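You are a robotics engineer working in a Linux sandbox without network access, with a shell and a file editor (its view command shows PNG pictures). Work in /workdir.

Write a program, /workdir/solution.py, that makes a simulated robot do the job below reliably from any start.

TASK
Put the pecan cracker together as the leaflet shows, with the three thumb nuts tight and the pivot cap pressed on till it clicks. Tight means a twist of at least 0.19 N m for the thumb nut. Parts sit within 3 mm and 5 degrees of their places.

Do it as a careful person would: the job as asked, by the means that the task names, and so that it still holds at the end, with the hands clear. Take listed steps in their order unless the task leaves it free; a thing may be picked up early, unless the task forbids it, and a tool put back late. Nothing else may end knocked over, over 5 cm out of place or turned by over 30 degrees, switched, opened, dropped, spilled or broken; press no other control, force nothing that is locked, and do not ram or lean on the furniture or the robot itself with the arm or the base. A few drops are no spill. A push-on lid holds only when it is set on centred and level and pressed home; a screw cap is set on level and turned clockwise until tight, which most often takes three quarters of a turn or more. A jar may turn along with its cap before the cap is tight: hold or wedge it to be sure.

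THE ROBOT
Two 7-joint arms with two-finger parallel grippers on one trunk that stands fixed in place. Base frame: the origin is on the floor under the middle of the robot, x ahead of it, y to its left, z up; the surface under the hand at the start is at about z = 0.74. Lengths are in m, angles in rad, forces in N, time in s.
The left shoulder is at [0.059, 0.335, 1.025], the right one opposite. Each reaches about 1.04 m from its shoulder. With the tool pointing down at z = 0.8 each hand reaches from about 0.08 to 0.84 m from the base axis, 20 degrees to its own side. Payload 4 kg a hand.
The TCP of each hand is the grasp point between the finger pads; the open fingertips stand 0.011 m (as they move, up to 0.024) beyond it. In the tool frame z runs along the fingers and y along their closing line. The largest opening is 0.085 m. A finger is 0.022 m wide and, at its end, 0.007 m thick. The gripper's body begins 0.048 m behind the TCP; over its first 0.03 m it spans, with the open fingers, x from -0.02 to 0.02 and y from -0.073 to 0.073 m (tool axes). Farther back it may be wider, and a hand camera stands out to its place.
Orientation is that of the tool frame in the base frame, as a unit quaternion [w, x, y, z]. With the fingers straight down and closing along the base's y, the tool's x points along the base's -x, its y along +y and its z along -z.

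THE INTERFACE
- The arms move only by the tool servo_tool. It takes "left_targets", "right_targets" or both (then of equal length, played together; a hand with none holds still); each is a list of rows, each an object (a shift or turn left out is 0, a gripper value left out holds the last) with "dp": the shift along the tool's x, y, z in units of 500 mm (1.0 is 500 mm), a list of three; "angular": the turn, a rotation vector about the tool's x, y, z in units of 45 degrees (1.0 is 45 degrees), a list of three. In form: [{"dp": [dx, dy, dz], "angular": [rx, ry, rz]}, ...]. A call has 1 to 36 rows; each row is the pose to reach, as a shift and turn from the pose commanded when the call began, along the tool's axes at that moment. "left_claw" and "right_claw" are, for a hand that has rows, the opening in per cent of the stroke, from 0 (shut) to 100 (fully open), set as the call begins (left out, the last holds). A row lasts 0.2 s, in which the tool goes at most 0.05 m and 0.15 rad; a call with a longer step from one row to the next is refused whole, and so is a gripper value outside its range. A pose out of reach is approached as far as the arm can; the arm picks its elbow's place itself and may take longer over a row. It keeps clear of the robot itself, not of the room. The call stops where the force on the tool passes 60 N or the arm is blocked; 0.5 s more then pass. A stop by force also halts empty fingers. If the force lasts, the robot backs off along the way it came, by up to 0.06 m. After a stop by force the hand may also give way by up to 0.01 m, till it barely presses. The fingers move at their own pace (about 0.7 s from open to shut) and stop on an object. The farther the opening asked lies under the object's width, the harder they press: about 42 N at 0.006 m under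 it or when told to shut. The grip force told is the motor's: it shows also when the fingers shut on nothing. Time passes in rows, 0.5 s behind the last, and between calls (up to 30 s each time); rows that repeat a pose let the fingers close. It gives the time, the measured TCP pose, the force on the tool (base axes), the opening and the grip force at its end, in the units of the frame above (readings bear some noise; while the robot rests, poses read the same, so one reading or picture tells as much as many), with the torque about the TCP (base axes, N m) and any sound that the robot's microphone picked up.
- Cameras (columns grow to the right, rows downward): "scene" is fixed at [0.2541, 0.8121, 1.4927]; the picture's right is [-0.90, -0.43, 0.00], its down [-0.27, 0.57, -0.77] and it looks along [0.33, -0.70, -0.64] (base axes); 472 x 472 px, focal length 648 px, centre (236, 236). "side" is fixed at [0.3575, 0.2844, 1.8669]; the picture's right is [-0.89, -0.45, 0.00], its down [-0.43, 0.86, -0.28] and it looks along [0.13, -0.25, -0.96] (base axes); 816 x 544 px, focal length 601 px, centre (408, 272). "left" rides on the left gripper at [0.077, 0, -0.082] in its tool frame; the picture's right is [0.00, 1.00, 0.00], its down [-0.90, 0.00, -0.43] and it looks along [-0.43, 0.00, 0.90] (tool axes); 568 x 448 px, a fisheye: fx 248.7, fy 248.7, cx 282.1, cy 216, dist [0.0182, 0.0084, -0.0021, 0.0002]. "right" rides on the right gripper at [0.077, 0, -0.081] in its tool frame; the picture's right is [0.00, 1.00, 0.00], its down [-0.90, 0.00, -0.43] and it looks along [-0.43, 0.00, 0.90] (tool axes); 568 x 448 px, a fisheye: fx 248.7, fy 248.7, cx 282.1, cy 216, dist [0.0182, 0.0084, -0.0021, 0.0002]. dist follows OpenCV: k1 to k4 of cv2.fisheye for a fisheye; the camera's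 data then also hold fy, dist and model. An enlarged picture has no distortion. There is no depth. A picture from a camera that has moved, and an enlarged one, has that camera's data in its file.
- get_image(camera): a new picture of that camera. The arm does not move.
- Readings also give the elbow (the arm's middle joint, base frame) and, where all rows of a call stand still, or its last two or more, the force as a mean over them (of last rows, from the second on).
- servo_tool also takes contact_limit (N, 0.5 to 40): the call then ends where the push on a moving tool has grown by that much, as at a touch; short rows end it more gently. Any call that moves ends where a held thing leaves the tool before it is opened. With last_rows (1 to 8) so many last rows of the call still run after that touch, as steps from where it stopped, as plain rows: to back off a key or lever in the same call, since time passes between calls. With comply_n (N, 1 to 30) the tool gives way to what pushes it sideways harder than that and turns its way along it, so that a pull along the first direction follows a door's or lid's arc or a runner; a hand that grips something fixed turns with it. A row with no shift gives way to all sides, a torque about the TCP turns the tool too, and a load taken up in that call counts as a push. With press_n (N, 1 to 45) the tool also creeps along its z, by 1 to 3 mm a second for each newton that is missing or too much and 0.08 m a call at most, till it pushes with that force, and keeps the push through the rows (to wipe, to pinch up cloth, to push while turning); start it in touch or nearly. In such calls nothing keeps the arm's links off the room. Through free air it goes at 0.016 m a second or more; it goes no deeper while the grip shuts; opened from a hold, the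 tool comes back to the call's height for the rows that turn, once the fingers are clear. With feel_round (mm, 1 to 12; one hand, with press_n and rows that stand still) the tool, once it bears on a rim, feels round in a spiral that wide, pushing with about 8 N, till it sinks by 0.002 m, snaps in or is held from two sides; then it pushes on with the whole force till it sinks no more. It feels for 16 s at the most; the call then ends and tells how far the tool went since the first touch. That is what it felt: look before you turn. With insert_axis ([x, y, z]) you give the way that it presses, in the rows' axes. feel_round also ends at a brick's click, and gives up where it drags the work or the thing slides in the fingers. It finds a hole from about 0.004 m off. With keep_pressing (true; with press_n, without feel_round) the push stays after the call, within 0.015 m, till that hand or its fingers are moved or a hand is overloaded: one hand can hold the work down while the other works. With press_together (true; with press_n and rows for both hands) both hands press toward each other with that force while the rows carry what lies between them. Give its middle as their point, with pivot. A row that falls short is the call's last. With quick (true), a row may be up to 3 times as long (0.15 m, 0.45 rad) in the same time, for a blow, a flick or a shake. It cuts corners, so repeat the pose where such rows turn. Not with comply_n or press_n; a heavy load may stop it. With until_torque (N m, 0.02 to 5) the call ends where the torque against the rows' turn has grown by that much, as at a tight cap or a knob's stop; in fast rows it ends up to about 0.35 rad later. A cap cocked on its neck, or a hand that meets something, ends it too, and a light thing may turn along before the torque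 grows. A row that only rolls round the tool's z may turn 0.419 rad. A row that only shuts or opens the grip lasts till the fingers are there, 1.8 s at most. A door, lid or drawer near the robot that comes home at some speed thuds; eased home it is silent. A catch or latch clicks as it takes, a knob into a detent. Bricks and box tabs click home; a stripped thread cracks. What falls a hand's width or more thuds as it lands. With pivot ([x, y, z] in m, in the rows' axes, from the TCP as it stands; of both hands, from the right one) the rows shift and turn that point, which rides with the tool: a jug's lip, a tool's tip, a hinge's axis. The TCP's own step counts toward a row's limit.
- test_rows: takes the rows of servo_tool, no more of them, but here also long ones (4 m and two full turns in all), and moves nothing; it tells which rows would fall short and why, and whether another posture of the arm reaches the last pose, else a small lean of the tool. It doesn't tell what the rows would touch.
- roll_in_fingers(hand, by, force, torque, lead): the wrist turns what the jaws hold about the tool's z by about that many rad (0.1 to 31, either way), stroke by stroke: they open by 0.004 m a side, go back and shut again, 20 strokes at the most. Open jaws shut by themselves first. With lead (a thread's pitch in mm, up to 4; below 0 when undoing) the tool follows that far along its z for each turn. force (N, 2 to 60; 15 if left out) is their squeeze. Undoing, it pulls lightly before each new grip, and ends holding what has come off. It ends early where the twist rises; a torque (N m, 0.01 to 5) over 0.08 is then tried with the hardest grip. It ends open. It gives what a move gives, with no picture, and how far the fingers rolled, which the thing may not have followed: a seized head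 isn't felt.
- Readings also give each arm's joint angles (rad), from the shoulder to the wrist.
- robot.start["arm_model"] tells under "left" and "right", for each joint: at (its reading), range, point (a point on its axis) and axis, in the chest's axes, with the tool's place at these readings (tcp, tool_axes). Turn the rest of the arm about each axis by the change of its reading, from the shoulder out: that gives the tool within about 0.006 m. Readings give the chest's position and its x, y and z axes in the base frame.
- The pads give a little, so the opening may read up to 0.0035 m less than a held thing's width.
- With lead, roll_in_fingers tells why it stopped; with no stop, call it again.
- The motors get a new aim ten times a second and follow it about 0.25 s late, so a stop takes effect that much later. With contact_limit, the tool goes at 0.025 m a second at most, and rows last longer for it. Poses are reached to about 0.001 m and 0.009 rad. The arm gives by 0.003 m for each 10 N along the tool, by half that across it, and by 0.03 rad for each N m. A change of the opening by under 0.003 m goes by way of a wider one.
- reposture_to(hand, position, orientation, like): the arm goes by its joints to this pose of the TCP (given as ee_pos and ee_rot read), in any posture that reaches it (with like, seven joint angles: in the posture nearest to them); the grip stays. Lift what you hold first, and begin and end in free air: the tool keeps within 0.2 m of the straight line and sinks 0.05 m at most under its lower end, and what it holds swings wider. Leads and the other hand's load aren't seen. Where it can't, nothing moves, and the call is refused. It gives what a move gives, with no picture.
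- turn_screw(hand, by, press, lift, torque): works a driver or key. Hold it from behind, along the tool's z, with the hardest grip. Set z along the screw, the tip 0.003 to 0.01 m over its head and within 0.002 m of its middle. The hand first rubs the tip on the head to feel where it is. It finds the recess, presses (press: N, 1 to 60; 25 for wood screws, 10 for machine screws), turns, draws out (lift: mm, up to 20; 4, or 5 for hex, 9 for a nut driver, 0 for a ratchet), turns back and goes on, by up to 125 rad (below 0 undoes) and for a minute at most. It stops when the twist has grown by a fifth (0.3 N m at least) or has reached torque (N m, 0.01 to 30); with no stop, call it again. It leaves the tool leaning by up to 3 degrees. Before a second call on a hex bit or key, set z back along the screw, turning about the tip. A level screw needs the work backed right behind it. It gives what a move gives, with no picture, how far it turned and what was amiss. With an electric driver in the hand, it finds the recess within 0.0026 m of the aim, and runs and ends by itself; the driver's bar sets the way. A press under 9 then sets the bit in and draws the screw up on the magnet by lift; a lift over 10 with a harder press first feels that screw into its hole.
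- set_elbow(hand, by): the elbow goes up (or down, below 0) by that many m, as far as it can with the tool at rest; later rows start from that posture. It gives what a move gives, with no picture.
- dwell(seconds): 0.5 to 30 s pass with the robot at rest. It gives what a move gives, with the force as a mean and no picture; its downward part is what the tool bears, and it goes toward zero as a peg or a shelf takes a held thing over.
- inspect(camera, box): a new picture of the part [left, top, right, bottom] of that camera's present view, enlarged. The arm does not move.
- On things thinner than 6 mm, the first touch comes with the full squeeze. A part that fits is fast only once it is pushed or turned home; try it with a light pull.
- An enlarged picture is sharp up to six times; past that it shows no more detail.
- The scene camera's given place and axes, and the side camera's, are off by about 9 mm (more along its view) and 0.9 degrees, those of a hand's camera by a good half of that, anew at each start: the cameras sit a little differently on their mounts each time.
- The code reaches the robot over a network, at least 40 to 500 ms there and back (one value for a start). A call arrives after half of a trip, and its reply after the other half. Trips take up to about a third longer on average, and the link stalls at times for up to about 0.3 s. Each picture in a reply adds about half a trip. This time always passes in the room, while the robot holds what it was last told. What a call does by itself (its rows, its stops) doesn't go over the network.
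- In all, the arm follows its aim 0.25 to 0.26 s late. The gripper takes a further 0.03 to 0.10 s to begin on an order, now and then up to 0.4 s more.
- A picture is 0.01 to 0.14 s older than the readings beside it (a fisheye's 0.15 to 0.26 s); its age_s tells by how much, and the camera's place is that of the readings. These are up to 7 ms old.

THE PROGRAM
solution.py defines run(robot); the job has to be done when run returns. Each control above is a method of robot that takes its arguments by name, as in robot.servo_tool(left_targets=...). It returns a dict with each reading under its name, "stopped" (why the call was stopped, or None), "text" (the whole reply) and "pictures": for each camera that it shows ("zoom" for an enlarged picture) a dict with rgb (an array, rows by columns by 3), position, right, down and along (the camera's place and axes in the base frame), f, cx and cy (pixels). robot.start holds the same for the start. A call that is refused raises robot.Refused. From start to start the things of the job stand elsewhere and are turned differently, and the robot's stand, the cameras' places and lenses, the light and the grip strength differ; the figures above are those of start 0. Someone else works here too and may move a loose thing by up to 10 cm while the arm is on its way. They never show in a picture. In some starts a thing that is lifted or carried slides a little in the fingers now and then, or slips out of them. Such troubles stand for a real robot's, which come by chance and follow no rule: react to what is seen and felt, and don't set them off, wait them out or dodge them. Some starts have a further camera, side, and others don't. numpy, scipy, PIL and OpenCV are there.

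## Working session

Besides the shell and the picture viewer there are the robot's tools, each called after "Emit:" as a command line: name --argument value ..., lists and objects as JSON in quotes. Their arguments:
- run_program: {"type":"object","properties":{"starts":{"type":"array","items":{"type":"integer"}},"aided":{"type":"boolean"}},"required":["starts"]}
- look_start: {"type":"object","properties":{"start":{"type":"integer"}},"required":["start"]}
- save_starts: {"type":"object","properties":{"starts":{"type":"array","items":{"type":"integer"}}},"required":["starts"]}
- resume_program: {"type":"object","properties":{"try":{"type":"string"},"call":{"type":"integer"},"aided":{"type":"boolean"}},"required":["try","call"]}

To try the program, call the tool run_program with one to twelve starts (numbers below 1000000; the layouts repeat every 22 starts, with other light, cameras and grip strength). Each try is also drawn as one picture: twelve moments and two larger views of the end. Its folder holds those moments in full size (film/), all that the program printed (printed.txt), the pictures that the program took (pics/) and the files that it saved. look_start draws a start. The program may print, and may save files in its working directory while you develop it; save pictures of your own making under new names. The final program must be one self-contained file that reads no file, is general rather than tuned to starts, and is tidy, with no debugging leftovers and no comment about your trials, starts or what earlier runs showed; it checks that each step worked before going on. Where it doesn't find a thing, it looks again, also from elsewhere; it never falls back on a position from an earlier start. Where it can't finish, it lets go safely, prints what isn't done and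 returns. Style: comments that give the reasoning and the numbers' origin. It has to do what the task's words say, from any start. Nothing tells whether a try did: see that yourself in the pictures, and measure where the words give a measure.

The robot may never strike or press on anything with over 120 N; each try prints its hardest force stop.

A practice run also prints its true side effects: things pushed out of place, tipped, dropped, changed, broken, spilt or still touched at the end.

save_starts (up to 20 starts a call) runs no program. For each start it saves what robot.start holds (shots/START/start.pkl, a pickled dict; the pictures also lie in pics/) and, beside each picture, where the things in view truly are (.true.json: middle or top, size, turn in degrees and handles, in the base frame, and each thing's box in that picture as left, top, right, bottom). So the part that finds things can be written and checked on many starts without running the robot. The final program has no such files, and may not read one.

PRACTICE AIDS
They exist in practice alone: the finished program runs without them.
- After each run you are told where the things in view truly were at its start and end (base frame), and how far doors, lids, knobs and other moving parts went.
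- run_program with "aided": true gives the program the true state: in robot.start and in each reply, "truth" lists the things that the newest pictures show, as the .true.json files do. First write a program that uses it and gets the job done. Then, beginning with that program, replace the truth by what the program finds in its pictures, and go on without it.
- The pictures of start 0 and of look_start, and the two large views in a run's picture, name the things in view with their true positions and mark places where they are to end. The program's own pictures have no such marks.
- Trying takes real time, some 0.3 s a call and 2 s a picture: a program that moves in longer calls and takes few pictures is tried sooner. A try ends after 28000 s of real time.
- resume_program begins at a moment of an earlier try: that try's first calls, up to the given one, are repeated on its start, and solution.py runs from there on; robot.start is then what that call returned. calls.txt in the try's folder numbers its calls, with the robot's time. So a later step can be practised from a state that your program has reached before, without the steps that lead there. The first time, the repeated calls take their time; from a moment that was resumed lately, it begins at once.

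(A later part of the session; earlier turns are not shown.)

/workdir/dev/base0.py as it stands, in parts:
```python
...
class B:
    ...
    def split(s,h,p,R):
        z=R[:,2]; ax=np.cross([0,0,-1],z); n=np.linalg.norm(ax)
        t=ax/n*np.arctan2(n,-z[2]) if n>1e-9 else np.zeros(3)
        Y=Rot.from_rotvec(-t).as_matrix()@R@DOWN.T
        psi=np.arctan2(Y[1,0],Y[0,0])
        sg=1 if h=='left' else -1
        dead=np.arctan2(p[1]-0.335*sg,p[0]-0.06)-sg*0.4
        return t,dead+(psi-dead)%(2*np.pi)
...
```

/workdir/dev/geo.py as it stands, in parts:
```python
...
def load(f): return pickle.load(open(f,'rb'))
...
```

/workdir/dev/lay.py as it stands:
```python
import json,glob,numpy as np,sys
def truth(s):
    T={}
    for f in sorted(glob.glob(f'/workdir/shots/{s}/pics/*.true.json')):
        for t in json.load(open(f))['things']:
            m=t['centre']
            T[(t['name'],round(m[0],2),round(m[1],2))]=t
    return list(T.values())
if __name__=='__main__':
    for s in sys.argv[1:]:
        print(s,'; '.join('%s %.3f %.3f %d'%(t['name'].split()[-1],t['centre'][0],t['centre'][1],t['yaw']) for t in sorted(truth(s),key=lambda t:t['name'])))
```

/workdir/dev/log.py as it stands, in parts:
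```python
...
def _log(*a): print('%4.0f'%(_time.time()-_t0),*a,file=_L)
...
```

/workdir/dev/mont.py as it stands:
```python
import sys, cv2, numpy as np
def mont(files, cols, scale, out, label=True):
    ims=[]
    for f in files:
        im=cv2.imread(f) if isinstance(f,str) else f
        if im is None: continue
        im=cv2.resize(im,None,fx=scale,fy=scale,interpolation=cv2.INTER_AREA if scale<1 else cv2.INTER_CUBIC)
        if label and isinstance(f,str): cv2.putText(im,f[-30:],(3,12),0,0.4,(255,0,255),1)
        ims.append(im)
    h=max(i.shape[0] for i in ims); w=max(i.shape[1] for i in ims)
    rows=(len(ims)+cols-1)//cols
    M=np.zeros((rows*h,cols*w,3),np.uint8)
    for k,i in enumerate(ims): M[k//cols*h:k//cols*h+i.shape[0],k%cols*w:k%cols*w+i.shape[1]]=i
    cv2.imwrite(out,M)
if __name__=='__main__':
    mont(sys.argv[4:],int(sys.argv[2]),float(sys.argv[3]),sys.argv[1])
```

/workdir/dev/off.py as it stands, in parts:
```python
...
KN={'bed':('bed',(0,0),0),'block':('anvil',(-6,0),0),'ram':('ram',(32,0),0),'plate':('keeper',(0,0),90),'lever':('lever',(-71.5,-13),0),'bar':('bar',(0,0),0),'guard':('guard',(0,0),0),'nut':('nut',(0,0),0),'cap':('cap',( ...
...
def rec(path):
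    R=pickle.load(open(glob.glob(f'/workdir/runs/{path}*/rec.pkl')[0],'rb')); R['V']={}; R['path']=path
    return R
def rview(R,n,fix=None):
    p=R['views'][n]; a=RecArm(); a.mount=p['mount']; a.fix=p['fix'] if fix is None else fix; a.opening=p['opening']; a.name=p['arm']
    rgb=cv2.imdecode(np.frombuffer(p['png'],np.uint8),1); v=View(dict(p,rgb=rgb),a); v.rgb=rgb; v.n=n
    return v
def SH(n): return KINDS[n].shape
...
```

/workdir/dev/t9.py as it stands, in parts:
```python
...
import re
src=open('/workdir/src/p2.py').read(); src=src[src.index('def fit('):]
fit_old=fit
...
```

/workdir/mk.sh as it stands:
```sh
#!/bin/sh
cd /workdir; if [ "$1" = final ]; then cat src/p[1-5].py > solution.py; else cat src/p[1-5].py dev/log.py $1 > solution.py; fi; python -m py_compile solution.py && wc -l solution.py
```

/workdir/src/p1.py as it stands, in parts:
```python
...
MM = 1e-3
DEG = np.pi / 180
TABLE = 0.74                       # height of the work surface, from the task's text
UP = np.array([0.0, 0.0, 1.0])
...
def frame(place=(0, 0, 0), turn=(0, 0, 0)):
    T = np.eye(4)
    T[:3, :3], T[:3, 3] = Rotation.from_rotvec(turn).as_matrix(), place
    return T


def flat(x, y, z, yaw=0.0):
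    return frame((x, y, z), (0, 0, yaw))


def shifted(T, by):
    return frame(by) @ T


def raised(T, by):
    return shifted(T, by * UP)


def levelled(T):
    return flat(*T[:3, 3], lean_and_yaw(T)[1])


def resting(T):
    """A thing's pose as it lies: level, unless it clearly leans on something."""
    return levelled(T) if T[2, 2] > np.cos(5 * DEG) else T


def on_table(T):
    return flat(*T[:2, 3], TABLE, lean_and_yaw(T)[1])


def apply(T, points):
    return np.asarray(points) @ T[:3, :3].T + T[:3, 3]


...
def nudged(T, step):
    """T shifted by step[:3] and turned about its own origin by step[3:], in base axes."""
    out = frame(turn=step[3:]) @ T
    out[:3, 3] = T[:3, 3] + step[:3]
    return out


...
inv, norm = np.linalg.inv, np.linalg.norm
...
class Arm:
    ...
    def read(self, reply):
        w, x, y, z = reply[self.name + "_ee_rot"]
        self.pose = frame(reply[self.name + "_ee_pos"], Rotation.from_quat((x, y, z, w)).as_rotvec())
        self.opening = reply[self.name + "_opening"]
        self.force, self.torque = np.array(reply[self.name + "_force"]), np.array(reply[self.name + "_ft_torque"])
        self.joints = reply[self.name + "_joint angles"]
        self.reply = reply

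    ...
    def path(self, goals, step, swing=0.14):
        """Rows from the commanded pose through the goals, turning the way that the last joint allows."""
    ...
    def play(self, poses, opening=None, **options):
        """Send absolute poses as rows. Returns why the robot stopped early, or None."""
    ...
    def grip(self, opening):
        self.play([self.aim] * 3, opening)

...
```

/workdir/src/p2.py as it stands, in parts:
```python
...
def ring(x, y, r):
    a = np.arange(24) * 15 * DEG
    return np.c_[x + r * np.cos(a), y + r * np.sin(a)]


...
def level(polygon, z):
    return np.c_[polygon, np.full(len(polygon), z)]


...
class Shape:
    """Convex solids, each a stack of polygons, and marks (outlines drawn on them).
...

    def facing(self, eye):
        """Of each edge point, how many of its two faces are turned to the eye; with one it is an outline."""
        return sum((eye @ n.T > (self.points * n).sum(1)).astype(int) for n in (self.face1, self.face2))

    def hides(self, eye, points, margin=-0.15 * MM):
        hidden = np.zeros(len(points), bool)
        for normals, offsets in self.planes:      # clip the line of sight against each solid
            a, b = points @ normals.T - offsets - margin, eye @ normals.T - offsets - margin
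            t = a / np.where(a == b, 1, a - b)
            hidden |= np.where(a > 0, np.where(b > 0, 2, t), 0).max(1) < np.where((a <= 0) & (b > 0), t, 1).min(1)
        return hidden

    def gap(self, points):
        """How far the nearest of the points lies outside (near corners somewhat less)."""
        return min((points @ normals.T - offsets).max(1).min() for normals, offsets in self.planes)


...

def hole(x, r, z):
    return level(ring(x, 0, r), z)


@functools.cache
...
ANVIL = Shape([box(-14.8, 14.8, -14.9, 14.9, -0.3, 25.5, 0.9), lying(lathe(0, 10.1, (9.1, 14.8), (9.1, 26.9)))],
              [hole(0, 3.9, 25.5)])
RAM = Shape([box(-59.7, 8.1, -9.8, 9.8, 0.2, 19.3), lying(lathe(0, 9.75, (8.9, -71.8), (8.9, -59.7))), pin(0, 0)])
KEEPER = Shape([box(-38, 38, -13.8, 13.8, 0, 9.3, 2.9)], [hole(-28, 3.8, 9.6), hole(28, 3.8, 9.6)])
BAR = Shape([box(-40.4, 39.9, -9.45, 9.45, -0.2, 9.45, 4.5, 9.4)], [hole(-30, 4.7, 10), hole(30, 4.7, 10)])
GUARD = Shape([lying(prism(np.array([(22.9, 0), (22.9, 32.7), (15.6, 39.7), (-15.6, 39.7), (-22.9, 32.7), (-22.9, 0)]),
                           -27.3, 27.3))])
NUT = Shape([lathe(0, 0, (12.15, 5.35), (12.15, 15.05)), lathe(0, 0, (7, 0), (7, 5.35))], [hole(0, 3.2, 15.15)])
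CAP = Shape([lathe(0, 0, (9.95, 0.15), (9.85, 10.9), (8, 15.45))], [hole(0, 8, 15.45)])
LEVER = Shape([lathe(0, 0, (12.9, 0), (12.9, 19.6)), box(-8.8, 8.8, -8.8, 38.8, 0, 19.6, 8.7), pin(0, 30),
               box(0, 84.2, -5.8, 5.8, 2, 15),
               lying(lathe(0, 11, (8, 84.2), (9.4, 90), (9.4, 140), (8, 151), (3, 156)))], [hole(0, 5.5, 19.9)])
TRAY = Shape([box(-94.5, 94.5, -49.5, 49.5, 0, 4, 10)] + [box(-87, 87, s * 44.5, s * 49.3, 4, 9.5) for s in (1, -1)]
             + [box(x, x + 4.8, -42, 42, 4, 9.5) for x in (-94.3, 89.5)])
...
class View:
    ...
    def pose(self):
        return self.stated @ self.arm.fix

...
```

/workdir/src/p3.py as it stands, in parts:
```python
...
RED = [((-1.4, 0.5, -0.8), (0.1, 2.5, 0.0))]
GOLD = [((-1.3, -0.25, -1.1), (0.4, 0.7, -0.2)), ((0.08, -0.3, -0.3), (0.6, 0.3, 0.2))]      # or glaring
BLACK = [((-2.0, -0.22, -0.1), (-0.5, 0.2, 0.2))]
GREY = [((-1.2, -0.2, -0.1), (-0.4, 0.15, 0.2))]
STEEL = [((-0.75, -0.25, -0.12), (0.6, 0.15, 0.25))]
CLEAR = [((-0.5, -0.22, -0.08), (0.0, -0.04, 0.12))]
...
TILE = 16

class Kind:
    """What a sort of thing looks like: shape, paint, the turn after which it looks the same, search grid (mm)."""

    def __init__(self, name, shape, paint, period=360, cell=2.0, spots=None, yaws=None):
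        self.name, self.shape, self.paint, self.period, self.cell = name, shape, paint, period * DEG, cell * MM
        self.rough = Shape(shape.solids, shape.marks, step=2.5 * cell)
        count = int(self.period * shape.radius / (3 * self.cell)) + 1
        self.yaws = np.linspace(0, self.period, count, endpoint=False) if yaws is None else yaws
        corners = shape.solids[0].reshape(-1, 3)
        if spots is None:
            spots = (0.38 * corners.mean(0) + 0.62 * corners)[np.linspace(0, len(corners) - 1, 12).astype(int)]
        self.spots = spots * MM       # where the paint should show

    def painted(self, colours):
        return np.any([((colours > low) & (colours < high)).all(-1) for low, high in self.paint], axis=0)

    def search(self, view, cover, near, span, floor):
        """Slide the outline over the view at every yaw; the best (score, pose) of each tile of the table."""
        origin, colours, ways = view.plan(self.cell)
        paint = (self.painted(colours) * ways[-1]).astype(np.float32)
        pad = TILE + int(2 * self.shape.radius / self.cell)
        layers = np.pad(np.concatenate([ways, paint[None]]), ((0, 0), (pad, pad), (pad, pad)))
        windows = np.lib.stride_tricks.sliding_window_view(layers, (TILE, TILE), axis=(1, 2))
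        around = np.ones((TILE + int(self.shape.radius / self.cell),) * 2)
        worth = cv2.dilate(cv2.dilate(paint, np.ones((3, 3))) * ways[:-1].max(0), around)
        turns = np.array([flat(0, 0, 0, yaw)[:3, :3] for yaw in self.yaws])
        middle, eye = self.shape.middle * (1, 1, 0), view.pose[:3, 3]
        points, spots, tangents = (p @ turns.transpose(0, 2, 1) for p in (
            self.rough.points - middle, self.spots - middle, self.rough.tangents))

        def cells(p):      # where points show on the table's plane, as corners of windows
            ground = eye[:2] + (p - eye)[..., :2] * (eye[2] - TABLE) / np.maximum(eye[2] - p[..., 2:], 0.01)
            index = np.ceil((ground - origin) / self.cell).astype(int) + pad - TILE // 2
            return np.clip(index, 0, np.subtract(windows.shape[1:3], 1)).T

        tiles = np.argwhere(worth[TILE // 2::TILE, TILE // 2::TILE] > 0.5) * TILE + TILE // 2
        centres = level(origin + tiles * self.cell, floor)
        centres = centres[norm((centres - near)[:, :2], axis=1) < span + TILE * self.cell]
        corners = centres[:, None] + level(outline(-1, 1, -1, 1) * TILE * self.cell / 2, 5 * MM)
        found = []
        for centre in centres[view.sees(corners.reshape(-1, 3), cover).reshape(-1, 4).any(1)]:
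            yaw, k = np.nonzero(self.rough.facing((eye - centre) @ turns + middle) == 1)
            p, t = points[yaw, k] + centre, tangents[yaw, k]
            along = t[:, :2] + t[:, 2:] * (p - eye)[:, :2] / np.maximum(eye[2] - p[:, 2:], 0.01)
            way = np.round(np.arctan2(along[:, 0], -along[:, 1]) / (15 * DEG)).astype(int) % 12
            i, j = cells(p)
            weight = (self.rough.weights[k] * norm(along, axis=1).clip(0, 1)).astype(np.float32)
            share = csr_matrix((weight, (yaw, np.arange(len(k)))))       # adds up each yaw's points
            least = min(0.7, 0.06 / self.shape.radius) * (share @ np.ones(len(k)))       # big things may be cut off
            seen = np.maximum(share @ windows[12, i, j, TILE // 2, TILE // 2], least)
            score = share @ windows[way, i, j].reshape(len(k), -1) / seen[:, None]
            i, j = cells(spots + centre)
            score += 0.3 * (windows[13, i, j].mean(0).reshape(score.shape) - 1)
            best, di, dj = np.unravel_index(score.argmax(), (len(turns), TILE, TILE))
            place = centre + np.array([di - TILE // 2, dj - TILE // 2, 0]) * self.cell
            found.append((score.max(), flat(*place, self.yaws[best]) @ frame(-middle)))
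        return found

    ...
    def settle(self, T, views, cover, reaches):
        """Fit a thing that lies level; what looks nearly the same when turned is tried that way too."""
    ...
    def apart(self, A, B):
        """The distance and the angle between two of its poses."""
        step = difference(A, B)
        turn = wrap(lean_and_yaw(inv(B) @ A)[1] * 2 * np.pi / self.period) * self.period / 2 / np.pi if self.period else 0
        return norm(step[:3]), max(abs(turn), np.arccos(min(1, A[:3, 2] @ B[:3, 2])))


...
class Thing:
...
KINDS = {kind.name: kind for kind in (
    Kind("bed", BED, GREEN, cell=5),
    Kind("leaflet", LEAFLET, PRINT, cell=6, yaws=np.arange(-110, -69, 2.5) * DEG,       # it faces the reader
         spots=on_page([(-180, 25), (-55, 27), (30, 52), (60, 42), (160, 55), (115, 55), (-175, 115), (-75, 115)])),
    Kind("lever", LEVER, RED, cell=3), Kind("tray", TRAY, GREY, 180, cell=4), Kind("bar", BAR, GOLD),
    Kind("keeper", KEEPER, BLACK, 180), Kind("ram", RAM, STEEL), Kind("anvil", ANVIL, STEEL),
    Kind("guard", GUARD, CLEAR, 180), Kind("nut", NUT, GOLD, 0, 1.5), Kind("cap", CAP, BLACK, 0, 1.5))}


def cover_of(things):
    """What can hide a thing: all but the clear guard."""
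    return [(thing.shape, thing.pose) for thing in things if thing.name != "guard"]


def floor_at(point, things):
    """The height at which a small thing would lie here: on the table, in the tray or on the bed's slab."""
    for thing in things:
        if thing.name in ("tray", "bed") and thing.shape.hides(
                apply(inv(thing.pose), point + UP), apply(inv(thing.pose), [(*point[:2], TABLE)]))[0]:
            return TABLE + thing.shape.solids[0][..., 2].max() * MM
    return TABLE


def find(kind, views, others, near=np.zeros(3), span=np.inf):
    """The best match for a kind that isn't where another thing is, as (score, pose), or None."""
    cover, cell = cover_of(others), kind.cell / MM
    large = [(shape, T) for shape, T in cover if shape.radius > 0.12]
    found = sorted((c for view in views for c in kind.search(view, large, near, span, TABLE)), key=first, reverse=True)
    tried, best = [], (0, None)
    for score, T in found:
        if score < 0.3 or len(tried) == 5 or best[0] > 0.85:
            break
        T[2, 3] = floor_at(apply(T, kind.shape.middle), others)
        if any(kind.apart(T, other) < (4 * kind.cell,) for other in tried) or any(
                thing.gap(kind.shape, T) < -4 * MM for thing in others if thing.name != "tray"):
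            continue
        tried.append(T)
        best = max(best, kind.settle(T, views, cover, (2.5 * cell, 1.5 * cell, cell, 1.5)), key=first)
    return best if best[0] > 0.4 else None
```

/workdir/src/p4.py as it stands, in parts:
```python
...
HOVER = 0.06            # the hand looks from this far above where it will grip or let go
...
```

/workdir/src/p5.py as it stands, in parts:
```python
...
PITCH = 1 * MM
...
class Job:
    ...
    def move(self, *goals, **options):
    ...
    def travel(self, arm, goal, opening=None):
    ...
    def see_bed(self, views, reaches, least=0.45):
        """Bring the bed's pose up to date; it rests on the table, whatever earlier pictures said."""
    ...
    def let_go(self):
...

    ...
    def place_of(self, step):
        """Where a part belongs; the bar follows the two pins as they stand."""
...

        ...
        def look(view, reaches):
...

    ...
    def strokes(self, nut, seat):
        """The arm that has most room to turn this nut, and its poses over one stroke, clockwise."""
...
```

```bash
cd /workdir && for s in 220 222 228 236; do echo == $s; grep ' X ' runs/021_start$s/log.txt | sed -e 's/^ *[0-9]* X //' -e 's/stroke //' -e 's/stopped in row/S/' -e 's/None/-/' -e 's/[][(),]//g' | tr '\n' ';' | cut -c1-1700; echo; done; python dev/sum.py 021
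```

```text
== 220
start 793 81 0;0 0.0 0.06 - 793 -100 0;1 -0.02 -0.04 - 792 81 0;2 -0.04 0.02 - 792 -99 0;3 0.01 0.05 - 791 80 0;4 0.0 0.04 - 791 -100 0;5 -0.02 0.0 - 790 80 0;6 0.01 0.04 - 790 -100 0;7 -0.02 -0.01 - 789 80 0;8 0.0 0.05 - 789 -100 0;9 0.01 0.02 - 788 80 0;10 -0.01 0.04 - 788 -101 0;11 -0.04 0.06 - 787 79 0;12 -0.04 -0.09 S 4  787 72 0;6/25.5 14/25.5 12/25.5 19/25.5 16/26.2 16/26.2 10/26.2 10/26.2 6/26.2 2/25.7 -1/25.7 12/25.3 11/25.3 18/25.3 21/25.3 G 31.6;787 57 0;3/25.9 -1/25.2 10/25.2 19/25.2 22/25.5 11/25.5 14/25.9 11/25.9 9/25.9 3/25.9 -1/25.4 -6/25.4 4/25.0 14/25.0 G 31.6;787 55 0;'fingers rolled: 0.035' 'strokes: 2' 'stopped: the twist at the wrist rose to the torque asked for' 787 54 0;

== 222
start 793 170 0;0 0.01 0.04 - 793 35 0;1 -0.05 -0.04 - 793 -99 0;2 -0.01 0.0 - 792 126 0;3 0.02 -0.01 - 792 -7 0;4 -0.06 0.03 - 792 -142 0;5 0.01 -0.02 - 791 84 0;6 -0.03 -0.03 - 791 -51 0;7 0.02 0.03 - 790 174 0;8 0.01 -0.02 - 790 40 0;9 -0.03 -0.02 - 790 -95 0;10 0.01 0.0 - 789 130 0;11 -0.01 -0.07 - 789 -4 0;12 -0.03 -0.02 - 789 -138 0;13 0.02 -0.02 - 788 87 0;14 0.05 0.02 - 788 -48 0;15 -0.01 0.07 - 787 177 0;5/25.9 1/25.9 6/25.9 5/25.9 7/25.9 8/25.9 4/25.9 6/25.9 0/25.8 2/25.8 2/25.1 8/25.1 11/25.1 7/25.1 11/25.1 14/25.1 15/25.1 G 24.6;787 152 0;5/25.5 -1/25.5 5/25.1 14/25.1 15/25.1 13/25.7 15/25.7 17/25.7 13/26.2 9/26.2 6/26.2 5/26.2 3/26.2 5/25.5 -0/25.5 3/25.2 15/25.2 G 24.8;787 149 0;'fingers rolled: 0.192' 'strokes: 2' 'stopped: the twist at the wrist rose to the torque asked for' 787 149 0;

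== 228
start 793 8 0;0 0.02 0.01 - 793 -173 0;1 0.02 0.01 - 792 7 0;2 0.03 -0.01 - 792 -173 0;3 -0.03 0.04 - 791 7 0;4 0.03 0.03 - 791 -173 0;5 -0.06 0.03 - 790 7 0;6 0.03 0.03 S 3  790 5 0;7 -0.02 -0.07 - 790 -176 0;8 0.02 -0.04 - 789 4 0;9 -0.01 -0.04 - 789 -176 0;10 0.05 0.04 - 788 3 0;11 0.0 -0.02 S 3  788 2 0;1/25.4 -3/25.4 2/25.4 1/25.4 4/25.4 2/25.4 1/25.4 0/25.4 4/25.4 -2/25.4 1/25.4 -1/25.4 0/25.4 1/25.4 0/25.4 G 43.0;788 -42 0;-0/25.8 2/25.8 -0/25.8 1/25.8 0/25.7 1/25.7 0/25.7 0/25.7 3/25.7 0/25.7 -0/25.7 -1/25.7 -1/25.7 -2/25.7 G 42.9;788 -82 0;'fingers rolled: 2.007' 'strokes: 2' 788 163 0;

== 236
start 793 166 0;0 -0.03 -0.01 - 793 92 0;1 0.0 0.01 - 793 16 0;2 0.02 0.08 - 793 -59 0;3 -0.02 0.02 - 793 -134 0;4 -0.02 -0.01 - 792 152 0;5 0.02 -0.05 - 792 77 0;6 -0.02 0.0 - 792 2 0;7 0.0 0.01 - 792 -73 0;8 -0.01 -0.05 - 792 -148 0;9 -0.02 0.0 - 791 137 0;10 0.01 0.0 - 791 62 0;11 -0.02 0.02 - 791 -12 0;12 0.03 -0.01 - 791 -87 0;13 -0.02 0.05 - 791 -162 0;14 0.0 -0.01 - 790 123 0;15 0.02 0.02 - 790 48 0;1/25.2 0/25.2 2/25.2 3/25.2 2/25.2 1/25.2 6/25.2 4/25.2 0/25.2 3/25.2 0/25.2 -1/25.2 5/25.2 3/25.2 5/25.2 3/25.2 4/25.2 1/25.2 G 34.4;790 6 0;4/26.1 1/26.1 5/26.1 3/26.1 1/26.1 0/26.1 2/26.1 2/26.1 1/26.1 1/26.1 2/26.1 2/26.1 2/26.1 4/26.1 2/26.1 2/26.1 1/26.1 3/26.1 1/26.1 G 34.7;790 -33 0;'fingers rolled: 2.007' 'strokes: 2' 790 -157 0;

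220(L0) |anv l0/0> r0/0 i |nut r0/0 i END631 G32
222(L2) |anv l0/12> r0/4 i |nut r0/4 i END683 G26
228(L8) |anv l0/0 i i |nut r0/0 !!236[the fingers didn't close on the nut] SURVEY |nut r0/0 i END625 G44
236(L16) |anv l0/0> !!188[the anvil isn't where it was] SURVEY |anv l0/0> r0/22 i |nut r0/12 i END663 G36
```

```bash
cd /workdir && cat > out/b2.py <<'E'
def _tighten(job,nut):
    seat=job.place_of(nut.step)[:3,3]; width=.0254
    arm,stroke=job.strokes(nut,seat)
    def yaw():
        arm.look(seat,.04); return [round(t['yaw']) for t in _S['truth'] if 'nut' in t['name'] and t['centre'][2]>.77][0]
    job.travel(arm,raised(stroke[0],HOVER),width+.008); job.see_bed([arm.look(seat,.06)],(4,2,1,.6))
    stroke=[shifted(T,job.place_of(nut.step)[:3,3]-seat) for T in stroke]; seat=job.place_of(nut.step)[:3,3]
    job.move(stroke[0],step=.004); y=yaw(); sweep=15*(len(stroke)-1)
    down=[raised(T,-PITCH*k/24) for k,T in enumerate(stroke)]
    def at(a): return frame(seat)@flat(0,0,0,-a*DEG)@frame(-seat)@stroke[0]
    def back(a=0): arm.play([arm.aim]*2+arm.path([at(a)],.01),width+.008)
    for k in range(30):
        arm.grip(width-.003); arm.play(arm.path(down,.01)); back(); y1=yaw(); d=(y-y1)%360; y=y1
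        if k>5 and (d<sweep-25 or d>350): break
    _log('X seated after',k,d,y,'tilt',np.arccos(-stroke[0][2,2])/DEG)
    back(45); arm.grip(0); arm.play(arm.path([at(0)],.01)); back(); _log('X undone',yaw())
    arm.grip(0); o=[]
    for a in range(5,91,5):
        arm.play(arm.path([at(a)],.01)); m=arm.torque[2]; arm.play([arm.aim]*4); o.append('%d:%.0f/%.0f'%(yaw(),m*100,arm.torque[2]*100))
    _log('X',' '.join(o),'G',arm.reply[arm.name+'_grip_force']); back()
    for sp in (2,2,8,8,22,22):
        arm.grip(0); st=arm.play(arm.path([at(66)],.01,sp*DEG),**({'quick':True} if sp>9 else {})); m=arm.torque[2]; h=arm.reply.get('heard'); back(); _log('X speed',sp,m,yaw(),st or '',h or '')
    for tq in (.3,1.0):
        r=arm.robot.roll_in_fingers(hand=arm.name,by=1.5,force=60,torque=tq); arm.read(r); arm.aim=arm.pose
        _log('X',[l for l in r['text'].split('\n') if not l.startswith(('left','right','chest','t:','truth'))],yaw())
    job.let_go(); raise SystemExit
Job.tighten=_tighten
_r0=_run
def _run(robot):
    try: _r0(robot)
    except SystemExit: pass
E
./mk.sh out/b2.py
```

```text
1366 solution.py
```

Emit:
run_program --starts '[220,222,228,237]' --aided true

```text
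start 220: the program ran to its end; ended at 609 s after 215 calls; force stops 0; side effects: none; picture: runs/022_start220/film.png
truly, at the start (base frame, m): cracker bed middle [0.65, 0.063, 0.769], turned -35.0 degrees; anvil block middle [0.714, 0.292, 0.753], turned -170.0 degrees; ram middle [0.78, 0.267, 0.76], turned -97.0 degrees; keeper plate middle [0.628, 0.243, 0.745], turned -116.0 degrees; cracker lever middle [0.806, -0.291, 0.76], turned -176.0 degrees; connecting bar middle [0.503, -0.113, 0.745], turned -34.0 degrees; shell guard middle [0.674, 0.396, 0.76], turned -59.0 degrees; thumb nut middle [0.672, -0.109, 0.747], turned 39.0 degrees; thumb nut middle [0.401, -0.224, 0.747], turned 168.0 degrees; thumb nut middle [0.462, -0.214, 0.747], turned 15.0 degrees; pivot cap middle [0.597, -0.137, 0.748], turned 15.0 degrees; parts tray middle [0.55, -0.29, 0.745], turned -90.0 degrees
truly, at the end (base frame, m): cracker bed middle [0.65, 0.063, 0.769], turned -35.0 degrees; anvil block middle [0.57, 0.134, 0.767], turned -35.0 degrees; ram middle [0.78, 0.267, 0.76], turned -97.0 degrees; keeper plate middle [0.628, 0.243, 0.745], turned -116.0 degrees; cracker lever middle [0.806, -0.291, 0.76], turned -176.0 degrees; connecting bar middle [0.503, -0.113, 0.745], turned -34.0 degrees; shell guard middle [0.674, 0.396, 0.76], turned -59.0 degrees; thumb nut middle [0.565, 0.138, 0.787], turned 72.0 degrees; thumb nut middle [0.401, -0.224, 0.747], turned 168.0 degrees; thumb nut middle [0.462, -0.214, 0.747], turned 15.0 degrees; pivot cap middle [0.597, -0.137, 0.748], turned 15.0 degrees; leaflet middle [0.924, 0.035, 0.873], turned -88.0 degrees; parts tray middle [0.55, -0.29, 0.745], turned -90.0 degrees

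start 222: the program ran to its end; ended at 612 s after 233 calls; force stops 0; side effects: none; picture: runs/022_start222/film.png
truly, at the start (base frame, m): cracker bed middle [0.639, -0.072, 0.769], turned 176.0 degrees; anvil block middle [0.819, 0.385, 0.753], turned -150.0 degrees; ram middle [0.674, 0.089, 0.76], turned -107.0 degrees; keeper plate middle [0.71, 0.207, 0.745], turned 34.0 degrees; cracker lever middle [0.762, -0.338, 0.76], turned -154.0 degrees; connecting bar middle [0.48, -0.429, 0.745], turned 18.0 degrees; shell guard middle [0.723, 0.338, 0.76], turned 96.0 degrees; thumb nut middle [0.555, 0.043, 0.747], turned -120.0 degrees; thumb nut middle [0.343, -0.174, 0.747], turned 22.0 degrees; thumb nut middle [0.428, -0.043, 0.747], turned -87.0 degrees; pivot cap middle [0.715, -0.188, 0.748], turned -46.0 degrees; parts tray middle [0.55, -0.29, 0.745], turned -90.0 degrees
truly, at the end (base frame, m): cracker bed middle [0.639, -0.072, 0.769], turned 176.0 degrees; anvil block middle [0.745, -0.092, 0.767], turned 175.0 degrees; ram middle [0.674, 0.089, 0.76], turned -107.0 degrees; keeper plate middle [0.71, 0.207, 0.745], turned 34.0 degrees; cracker lever middle [0.762, -0.338, 0.76], turned -154.0 degrees; connecting bar middle [0.48, -0.429, 0.745], turned 18.0 degrees; shell guard middle [0.723, 0.338, 0.76], turned 96.0 degrees; thumb nut middle [0.751, -0.092, 0.787], turned 143.0 degrees; thumb nut middle [0.343, -0.174, 0.747], turned 22.0 degrees; thumb nut middle [0.428, -0.043, 0.747], turned -87.0 degrees; pivot cap middle [0.715, -0.188, 0.748], turned -46.0 degrees; leaflet middle [0.941, -0.031, 0.873], turned -91.0 degrees; parts tray middle [0.55, -0.29, 0.745], turned -90.0 degrees

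start 228: the program ran to its end; ended at 514 s after 206 calls; force stops 0; side effects: none; picture: runs/022_start228/film.png
truly, at the start (base frame, m): cracker bed middle [0.495, -0.074, 0.769], turned 16.0 degrees; anvil block middle [0.726, 0.244, 0.753], turned -109.0 degrees; ram middle [0.566, 0.281, 0.76], turned -104.0 degrees; keeper plate middle [0.735, 0.051, 0.745], turned 66.0 degrees; cracker lever middle [0.785, -0.466, 0.76], turned -109.0 degrees; connecting bar middle [0.445, -0.441, 0.745], turned 94.0 degrees; shell guard middle [0.738, -0.047, 0.76], turned 110.0 degrees; thumb nut middle [0.589, -0.225, 0.747], turned -132.0 degrees; thumb nut middle [0.698, -0.25, 0.747], turned -61.0 degrees; thumb nut middle [0.62, -0.297, 0.749], turned 83.0 degrees; pivot cap middle [0.468, -0.244, 0.748], turned -44.0 degrees; parts tray middle [0.577, -0.366, 0.745], turned -76.0 degrees
truly, at the end (base frame, m): cracker bed middle [0.495, -0.074, 0.769], turned 16.0 degrees; anvil block middle [0.389, -0.092, 0.767], turned 16.0 degrees; ram middle [0.566, 0.281, 0.76], turned -104.0 degrees; keeper plate middle [0.735, 0.051, 0.745], turned 66.0 degrees; cracker lever middle [0.785, -0.466, 0.76], turned -109.0 degrees; connecting bar middle [0.445, -0.441, 0.745], turned 94.0 degrees; shell guard middle [0.738, -0.047, 0.76], turned 110.0 degrees; thumb nut middle [0.383, -0.093, 0.787], turned -34.0 degrees; thumb nut middle [0.698, -0.25, 0.747], turned -61.0 degrees; thumb nut middle [0.62, -0.297, 0.749], turned 83.0 degrees; pivot cap middle [0.468, -0.244, 0.748], turned -44.0 degrees; parts tray middle [0.577, -0.366, 0.745], turned -76.0 degrees

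start 237: the program ran to its end; ended at 501 s after 204 calls; force stops 0; side effects: none; picture: runs/022_start237/film.png
truly, at the start (base frame, m): cracker bed middle [0.406, 0.123, 0.769], turned 66.0 degrees; anvil block middle [0.578, -0.016, 0.753], turned 25.0 degrees; ram middle [0.678, -0.146, 0.76], turned 49.0 degrees; keeper plate middle [0.681, 0.077, 0.745], turned 178.0 degrees; cracker lever middle [0.776, -0.127, 0.76], turned 83.0 degrees; connecting bar middle [0.533, -0.213, 0.745], turned -33.0 degrees; shell guard middle [0.698, 0.205, 0.76], turned -60.0 degrees; thumb nut middle [0.44, -0.337, 0.747], turned 135.0 degrees; thumb nut middle [0.666, -0.362, 0.747], turned 53.0 degrees; thumb nut middle [0.446, -0.43, 0.747], turned 72.0 degrees; pivot cap middle [0.638, -0.457, 0.748], turned 145.0 degrees; parts tray middle [0.55, -0.39, 0.745], turned -90.0 degrees
truly, at the end (base frame, m): cracker bed middle [0.406, 0.123, 0.769], turned 66.0 degrees; anvil block middle [0.352, 0.03, 0.767], turned 66.0 degrees; ram middle [0.678, -0.146, 0.76], turned 49.0 degrees; keeper plate middle [0.681, 0.077, 0.745], turned 178.0 degrees; cracker lever middle [0.776, -0.127, 0.76], turned 83.0 degrees; connecting bar middle [0.533, -0.213, 0.745], turned -33.0 degrees; shell guard middle [0.698, 0.205, 0.76], turned -60.0 degrees; thumb nut middle [0.349, 0.025, 0.787], turned -77.0 degrees; thumb nut middle [0.666, -0.362, 0.747], turned 53.0 degrees; thumb nut middle [0.446, -0.43, 0.747], turned 72.0 degrees; pivot cap middle [0.638, -0.457, 0.748], turned 145.0 degrees
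```

```bash
cd /workdir && for s in 220 222 228 237; do echo == $s; grep ' X ' runs/022_start$s/log.txt | sed -e 's/^ *[0-9]* X //' -e 's/stroke //' -e 's/stopped in row/S/' -e 's/None/-/' -e 's/[][(),]//g' | tr '\n' ';' | cut -c1-1700; echo; done; python dev/sum.py 022
```

```text
== 220
seated after 12 4 94 tilt 0.0;undone 139;134:2/0 129:1/3 123:-2/3 119:5/-1 113:4/5 109:3/-1 103:4/5 99:7/7 94:7/4 90:16/-4 89:5/-4 89:8/4 89:11/6 86:19/1 82:29/6 79:25/4 77:33/10 77:23/11 G 32.4;speed 2 0.2 76  ;speed 2 0.17 75  ;speed 8 0.1 74  ;speed 8 0.13 74  ;speed 22 0.14 74  ;speed 22 0.14 73  ;'fingers rolled: 0.384' 'strokes: 2' 'stopped: the twist at the wrist rose to the torque asked for' 73;'fingers rolled: 1.501' 'strokes: 2' 72;

== 222
seated after 16 61 164 tilt 12.000000000000016;undone -151;-156:2/-1 -161:5/0 -166:0/-1 -171:-1/2 -176:4/2 179:2/1 174:5/5 169:6/5 164:9/6 164:4/3 164:4/-3 160:15/4 157:18/7 153:16/-4 149:22/1 148:17/9 148:18/9 148:6/4 G 24.6;speed 2 0.06 146  ;speed 2 0.1 145  ;speed 8 0.07 145  ;speed 8 0.1 144  ;speed 22 0.04 144  ;speed 22 0.13 144  ;'fingers rolled: 1.501' 'strokes: 2' 144;'fingers rolled: 1.501' 'strokes: 2' 143;

== 228
seated after 12 14 -14 tilt 8.537736462515939e-07;undone 30;25:-2/-2 20:-1/1 15:2/3 10:7/4 5:7/4 0:7/4 -5:10/0 -10:17/16 -15:11/18 -19:33/-2 -23:38/24 -26:16/18 -28:32/12 -28:33/1 -28:22/-1 -28:11/-19 -28:14/-1 -28:38/18 G 42.5;speed 2 0.35 -30  ;speed 2 0.48 -32  ;speed 8 0.42 -32  ;speed 8 0.51 -33  ;speed 22 0.48 -33  ;speed 22 0.33 -34  ;'fingers rolled: 0.017' 'strokes: 2' 'stopped: the twist at the wrist rose to the torque asked for' -34;'fingers rolled: 1.501' 'strokes: 2' -34;

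== 237
seated after 12 13 -58 tilt 0.0;undone -15;-20:-1/0 -25:1/0 -30:5/2 -35:6/6 -40:4/4 -45:10/5 -50:6/3 -55:12/4 -60:22/9 -65:24/16 -68:31/14 -70:28/16 -70:21/10 -71:17/16 -71:12/-6 -71:-5/8 -71:23/20 -71:28/2 G 28.8;speed 2 0.29 -73  ;speed 2 0.2 -74  ;speed 8 0.31 -75  ;speed 8 0.34 -75  ;speed 22 0.2 -75  ;speed 22 0.33 -76  ;'fingers rolled: 1.012' 'strokes: 2' 'stopped: the twist at the wrist rose to the torque asked for' -76;'fingers rolled: 1.501' 'strokes: 2' -77;

220(L0) |anv l0/0> r0/0 i |nut r0/0 i END727 G32
222(L2) |anv l0/12> r0/4 i |nut r0/4 i END759 G25
228(L8) |anv l0/0 i |nut r0/0 i END655 G44
237(L17) |anv l0/0 i |nut r0/0 i END628 G30
```

```bash
cd /workdir/dev && cat > carry.py <<'E'
# per grasp: where taken, how it truly lay in the hand at first look (slide), or where it was next seen
from off import *
for d in sorted(glob.glob('/workdir/runs/%s*/rec.pkl'%sys.argv[1])):
    R=pickle.load(open(d,'rb')); F=R['fits']; o=d.split('/')[-2][9:]+':'; last=None; seen=set()
    def tr(f,T):
        c=[]
        for t in f['truth'] or []:
            k=t['name'].split()[-1]
            if k in KN and KN[k][0]==f['name']: c.append(t)
        return min(c,key=lambda t:norm(np.array(t['centre'])-apply(T,SH(f['name']).middle)),default=None)
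    for f in F:
        if (f['views'][0],f['tag']) in seen: continue
        seen.add((f['views'][0],f['tag']))
        if f['tag']=='take':
            t=tr(f,f['T'])
            if t: o+=' | %s(%d,%d%s)'%(f['name'][:3],t['centre'][0]*1e3,t['centre'][1]*1e3,' T%d'%t['tilt'] if t['tilt']>3 else '')
            last=1
        if f['tag']=='see_held' and last:
            t=tr(f,f['T0']); last=None
            if t:
                m=apply(f['T0'],SH(f['name']).middle); e=(np.array(t['centre'])-m)*1e3
                o+=' h' if norm(e)<2.5 and t['tilt']<4 else ' h[%s t%d]'%(' '.join('%.0f'%x for x in e),t['tilt'])
    print(o)
E
python carry.py 019
```

```text
220: | anv(714,292) h | anv(400,0) h | nut(672,-109) h | ram(780,267) h | ram(400,0) h | kee(628,243) h | nut(462,-214) | nut(415,-189) h | nut(401,-224) h | lev(806,-291) h | lev(400,1) h | cap(597,-137) h | cap(404,3) h[-1 -2 0 t0] | bar(503,-113) h[2 -2 0 t0] | gua(674,396) h
222: | anv(819,385) h | anv(400,30) h | nut(555,43) | nut(567,44) | nut(632,16) h[-1 0 -3 t1] | ram(674,89) h | kee(710,207) h | nut(428,-43) h | nut(343,-174) | nut(338,-171) | nut(355,-165) | nut(315,-157 T180) h[-3 1 1 t180]
225: | anv(538,273) h | nut(506,-19) | nut(536,-105) h | ram(441,157) h | kee(706,239) h | nut(402,-204) h | nut(542,-375) h | lev(783,-362) h | cap(441,-13) h | bar(711,-165) h | gua(885,334) h | gua(399,0) h
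228: | anv(726,244) h | nut(589,-225) h | ram(566,281) h | kee(735,51) h | kee(399,30) h | nut(620,-297 T20) h[-0 1 2 t20] | nut(400,30) h | nut(698,-250) h | gua(738,-47) h | lev(785,-466) h | lev(401,121) h | cap(468,-244) h | bar(445,-441) h | gua(399,29) h
236:
237: | anv(578,-16) | anv(491,-65) h | nut(440,-337) | nut(401,-180) h | ram(678,-146) h | kee(681,77) h | nut(446,-430) h | nut(666,-362) | nut(663,-353) | nut(528,-103) h | lev(776,-127) h | lev(461,-30) h | cap(638,-457) h | bar(533,-213) h | gua(698,205) h
238: | anv(558,276) | anv(557,278) h | nut(781,-111) h | ram(670,203) h | kee(774,-10) h[-0 1 -3 t1] | kee(370,-90) h | nut(640,-326) | nut(626,-228 T180) h[-2 1 0 t180]
241:
```

```bash
cd /workdir && python - <<'E'
def sub(p,a,b):
    assert a in p,a
    return p.replace(a,b)
def between(p,a,b,new):
    i=p.index(a); j=p.index(b,i); return p[:i]+new+p[j:]
p=open('src/p1.py').read()
p=between(p,'def levelled(T):','def on_table','''def levelled(T):
    """T with the axis that stands most upright set quite upright."""
    axis = T[:3, np.abs(T[2, :3]).argmax()]
    return nudged(T, np.r_[0, 0, 0, np.cross(axis * np.sign(axis[2]), UP)])


''')
open('src/p1.py','w').write(p)

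p=open('src/p2.py').read()
p=sub(p,'''def hole(x, r, z):
    return level(ring(x, 0, r), z)
''','''def hole(x, r, z):
    """The rim of a hole; at z = 0 it faces down."""
    return level(ring(x, 0, r), z)[::1 if z else -1]
''')
p=sub(p,"[hole(0, 3.9, 25.5)]","[hole(0, 3.9, 25.5), hole(0, 3.9, 0)]")
p=sub(p,"[hole(0, 3.2, 15.15)]","[hole(0, 3.2, 15.15), hole(0, 3.2, 0)]")
p=sub(p,"[hole(0, 8, 15.45)]","[hole(0, 8, 15.45), hole(0, 5.5, 0)]")
p=sub(p,'''    def facing(self, eye):''','''    def laid(self, turn):
        """The pose in which, so turned, it lies on z = 0 (to the whole mm) with its middle over the origin."""
        T = frame(turn=turn)
        return shifted(T, -np.r_[apply(T, self.middle)[:2], apply(T, self.corners)[:, 2].min().round(3)])

    def facing(self, eye):''')
open('src/p2.py','w').write(p)

p=open('src/p3.py').read()
p=between(p,'class Kind:','    def painted','''class Kind:
    """What a sort of thing looks like.

    That is its shape and paint, the turn after which it looks the same, the grid on which it's searched (mm),
    and the ways it may lie after a fall (in quarter turns about its x and y).
    """

    def __init__(self, name, shape, paint, period=360, cell=2.0, falls=(), spots=None, yaws=None):
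        self.name, self.shape, self.paint, self.period, self.cell = name, shape, paint, period * DEG, cell * MM
        self.rough, self.yaws = Shape(shape.solids, shape.marks, step=2.5 * cell), yaws
        self.rests = [shape.laid(np.array([x, y, 0]) * np.pi / 2) for x, y in ((0, 0), *falls)]
        corners = shape.solids[0].reshape(-1, 3)
        if spots is None:
            spots = (0.38 * corners.mean(0) + 0.62 * corners)[np.linspace(0, len(corners) - 1, 12).astype(int)]
        self.spots = spots * MM       # where the paint should show

''')
p=sub(p,"def search(self, view, cover, near, span, floor):","def search(self, view, cover, rest):")
p=between(p,"        turns = np.array([flat(0, 0, 0, yaw)","        def cells(p):",'''        period = self.period if abs(rest[2, 2]) > 0.5 else 2 * np.pi
        count = int(period * self.shape.radius / (3 * self.cell)) + 1
        yaws = np.linspace(0, period, count, endpoint=False) if self.yaws is None else self.yaws
        poses, eye = np.array([flat(0, 0, 0, yaw) @ rest for yaw in yaws]), view.pose[:3, 3]
        turns = poses[:, :3, :3]
        points, spots = (np.array([apply(T, p) for T in poses]) for p in (self.rough.points, self.spots))
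        tangents = self.rough.tangents @ turns.transpose(0, 2, 1)

''')
p=sub(p,'''        centres = level(origin + tiles * self.cell, floor)
        centres = centres[norm((centres - near)[:, :2], axis=1) < span + TILE * self.cell]
''','''        centres = level(origin + tiles * self.cell, TABLE)
''')
p=sub(p,"self.rough.facing((eye - centre) @ turns + middle) == 1)","self.rough.facing(((eye - centre - poses[:, None, :3, 3]) @ turns)[:, 0]) == 1)")
p=sub(p,"found.append((score.max(), flat(*place, self.yaws[best]) @ frame(-middle)))","found.append((score.max(), shifted(poses[best], place), eye))")
p=between(p,'    Kind("lever", LEVER','\n\ndef cover_of','''    Kind("lever", LEVER, RED, cell=3), Kind("tray", TRAY, GREY, 180, cell=4), Kind("bar", BAR, GOLD),
    Kind("keeper", KEEPER, BLACK, 180), Kind("ram", RAM, STEEL, falls=[(1, 0), (-1, 0)]),
    Kind("anvil", ANVIL, STEEL, falls=[(2, 0), (1, 0), (-1, 0), (0, -1)]),
    Kind("guard", GUARD, CLEAR, 180, falls=[(2, 0), (1, 0), (0, 1)]),
    Kind("nut", NUT, GOLD, 0, 1.5, [(2, 0), (0, 1)]), Kind("cap", CAP, BLACK, 0, 1.5, [(2, 0), (0, 1)]))}
''')
p=p[:p.index('def floor_at')]+'''def floor_at(point, things):
    """How high over the table a small thing would lie here: in the tray, or on the bed's slab."""
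    for thing in things:
        if thing.name in ("tray", "bed") and thing.shape.hides(
                apply(inv(thing.pose), point + UP), apply(inv(thing.pose), [(*point[:2], TABLE)]))[0]:
            return thing.shape.solids[0][..., 2].max() * MM
    return 0.0


def matches(kind, views, others, rest):
    """Yields (score, pose) for the likeliest few places of a kind lying so, where no other thing is."""
    cover, cell, tried = cover_of(others), kind.cell / MM, []
    large = [(shape, T) for shape, T in cover if shape.radius > 0.12]
    for score, T, eye in sorted((c for view in views for c in kind.search(view, large, rest)), key=first, reverse=True):
        if score < 0.3 or len(tried) == 5:
            return
        middle = apply(T, kind.shape.middle)
        T = shifted(T, (eye - middle) * floor_at(middle, others) / (eye - middle)[2])       # along the line of sight
        if any(kind.apart(T, other) < (4 * kind.cell,) for other in tried) or any(
                thing.gap(kind.shape, T) < -4 * MM for thing in others if thing.name != "tray"):
            continue
        tried.append(T)
        match = kind.settle(T, views, cover, (2.5 * cell, 1.5 * cell, cell, 1.5))
        yield match
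        if match[0] > 0.85:
            return


def find(kind, views, others, fallen=False):
    """The best match for a kind as (score, pose), or None. Unless it may have fallen, it's taken to be upright."""
    found = [match for rest in kind.rests[:None if fallen else 1] for match in matches(kind, views, others, rest)]
    return max((match for match in found if match[0] > 0.4), key=first, default=None)
'''
open('src/p3.py','w').write(p)
E
cd dev && cat > t10.py <<'E'
# rests on recorded close-ups
from off import *
for p in sys.argv[2:]:
    R=rec(p); seen=set()
    for f in R['fits']:
        if f['tag']!='take' or f['name'] not in sys.argv[1] or f['views'][0] in seen: continue
        seen.add(f['views'][0]); v=rview(R,f['views'][0],f['fix']); k=KINDS[f['name']]; th=[Thing(KINDS[n],T) for n,T in f['things']]
        t=min([t for t in f['truth'] if KN.get(t['name'].split()[-1],[0])[0]==f['name']],key=lambda t:norm(t['centre']-f['T'][:3,3]),default={'tilt':-1})
        o=[]
        for r in k.rests:
            m=max(matches(k,[v],th,r),key=first,default=None)
            o.append('%.2f/%.2f'%(m[0],k.settle(m[1],[v],cover_of(th),(1,.6,.4))[0]) if m else '-')
        print(p[9:],f['name'],'T%d'%t['tilt'],*o,end=' | ')
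    print()
E
export OMP_NUM_THREADS=1; python t10.py nut,cap,anvil,guard,ram 019_start238 019_start222 019_start220 > ../out/a.txt & python t10.py nut,cap,anvil,guard,ram 019_start225 019_start228 019_start237 > ../out/b.txt; wait; cat ../out/a.txt ../out/b.txt | tr '|' '\n' | sort -k2,3 | awk 'NF>2'
```

```text
 220 anvil T0 0.86/0.88 0.72/0.71 0.62/0.67 0.68/0.68 0.65/0.65 
 222 anvil T0 0.85/0.91 0.62/0.74 0.66/0.66 0.66/0.66 0.66/0.66 
 237 anvil T0 0.93/0.95 0.75/0.87 0.57/0.65 0.54/0.61 0.56/0.57 
 238 anvil T0 0.97/0.98 0.86/0.87 0.38/0.48 0.52/0.57 0.58/0.61 
220 anvil T0 0.86/0.89 0.66/0.69 0.64/0.62 0.64/0.63 0.67/0.72 
222 anvil T0 0.82/0.91 0.58/0.67 0.69/0.68 0.69/0.69 0.54/0.55 
225 anvil T0 0.92/0.95 0.71/0.78 0.69/0.71 0.61/0.62 0.68/0.70 
228 anvil T0 0.82/0.87 0.64/0.70 0.64/0.66 0.64/0.66 0.65/0.66 
237 anvil T0 0.94/0.95 0.81/0.85 0.79/0.80 0.72/0.72 0.72/0.72 
238 anvil T0 0.97/0.98 0.85/0.87 0.73/0.71 0.53/0.55 0.58/0.63 
 220 cap T0 0.90/0.93 0.61/0.64 0.70/0.74 
 220 cap T0 0.93/0.98 0.60/0.66 0.69/0.75 
 225 cap T0 0.91/0.94 0.68/0.74 0.66/0.72 
 228 cap T0 0.95/0.97 0.63/0.69 0.74/0.72 
 237 cap T0 0.91/0.95 0.58/0.67 0.67/0.77 
 220 guard T0 0.82/0.83 0.42/0.41 0.59/0.58 0.37/0.36 
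 225 guard T0 0.84/0.86 0.42/0.42 0.50/0.49 0.34/0.36 
 225 guard T0 0.95/0.96 0.48/0.46 0.60/0.60 0.41/0.42 
 228 guard T0 0.80/0.80 0.37/0.33 0.48/0.53 0.19/0.18 
 228 guard T0 0.84/0.84 0.32/0.32 0.47/0.45 0.33/0.35 
 237 guard T0 0.86/0.86 0.38/0.37 0.43/0.38 0.33/0.31 
 220 nut T0 0.80/0.90 0.41/0.44 0.54/0.54 
 220 nut T0 0.80/0.91 0.47/0.52 0.59/0.60 
 220 nut T0 0.81/0.92 0.41/0.43 0.59/0.61 
 220 nut T0 0.82/0.91 0.46/0.41 0.62/0.66 
 222 nut T0 0.81/0.89 0.49/0.51 0.58/0.61 
 222 nut T0 0.81/0.90 0.53/0.54 0.59/0.66 
 222 nut T0 0.83/0.87 0.53/0.54 0.59/0.59 
 222 nut T0 0.83/0.91 0.37/0.45 0.52/0.51 
 222 nut T0 0.86/0.90 0.56/0.57 0.60/0.65 
 222 nut T0 0.86/0.91 0.55/0.55 0.54/0.56 
 222 nut T0 0.86/0.92 0.39/0.53 0.58/0.68 
 225 nut T0 0.79/0.89 0.42/0.51 0.55/0.57 
 225 nut T0 0.79/0.91 0.50/0.53 0.64/0.64 
 225 nut T0 0.83/0.87 0.45/0.53 0.55/0.56 
 225 nut T0 0.86/0.93 0.55/0.57 0.60/0.70 
 228 nut T0 0.80/0.94 0.43/0.54 0.58/0.52 
 228 nut T0 0.83/0.93 0.39/0.54 0.56/0.61 
 228 nut T0 0.84/0.91 0.36/0.44 0.49/0.49 
 237 nut T0 0.77/0.89 0.42/0.50 0.57/0.61 
 237 nut T0 0.79/0.87 0.38/0.48 0.59/0.62 
 237 nut T0 0.79/0.88 0.53/0.58 0.51/0.54 
 237 nut T0 0.79/0.92 0.39/0.48 0.56/0.62 
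 237 nut T0 0.82/0.91 0.42/0.47 0.59/0.61 
 237 nut T0 0.84/0.90 0.40/0.45 0.59/0.66 
 238 nut T0 0.83/0.91 0.41/0.41 0.56/0.65 
 238 nut T0 0.84/0.90 0.48/0.48 0.60/0.62 
 222 nut T180 0.62/0.78 0.74/0.79 0.66/0.75 
 238 nut T180 0.75/0.70 0.69/0.74 0.64/0.62 
 228 nut T20 0.69/0.77 0.34/0.41 0.49/0.61 
 220 ram T0 0.88/0.94 0.74/0.79 0.74/0.79 
 220 ram T0 0.91/0.91 0.61/0.59 0.58/0.59 
 222 ram T0 0.72/0.85 0.66/0.73 0.66/0.73 
 225 ram T0 0.89/0.92 0.73/0.73 0.73/0.73 
 228 ram T0 0.87/0.89 0.69/0.70 0.69/0.72 
 237 ram T0 0.79/0.82 0.67/0.68 0.67/0.69 
 238 ram T0 0.87/0.92 0.77/0.78 0.77/0.78 /workdir/src/p3.py:107: RuntimeWarning: invalid value encountered in arccos
  return norm(step[:3]), max(abs(turn), np.arccos(min(1, A[:3, 2] @ B[:3, 2])))
/workdir/src/p3.py:107: RuntimeWarning: invalid value encountered in arccos
  return norm(step[:3]), max(abs(turn), np.arccos(min(1, A[:3, 2] @ B[:3, 2])))
```

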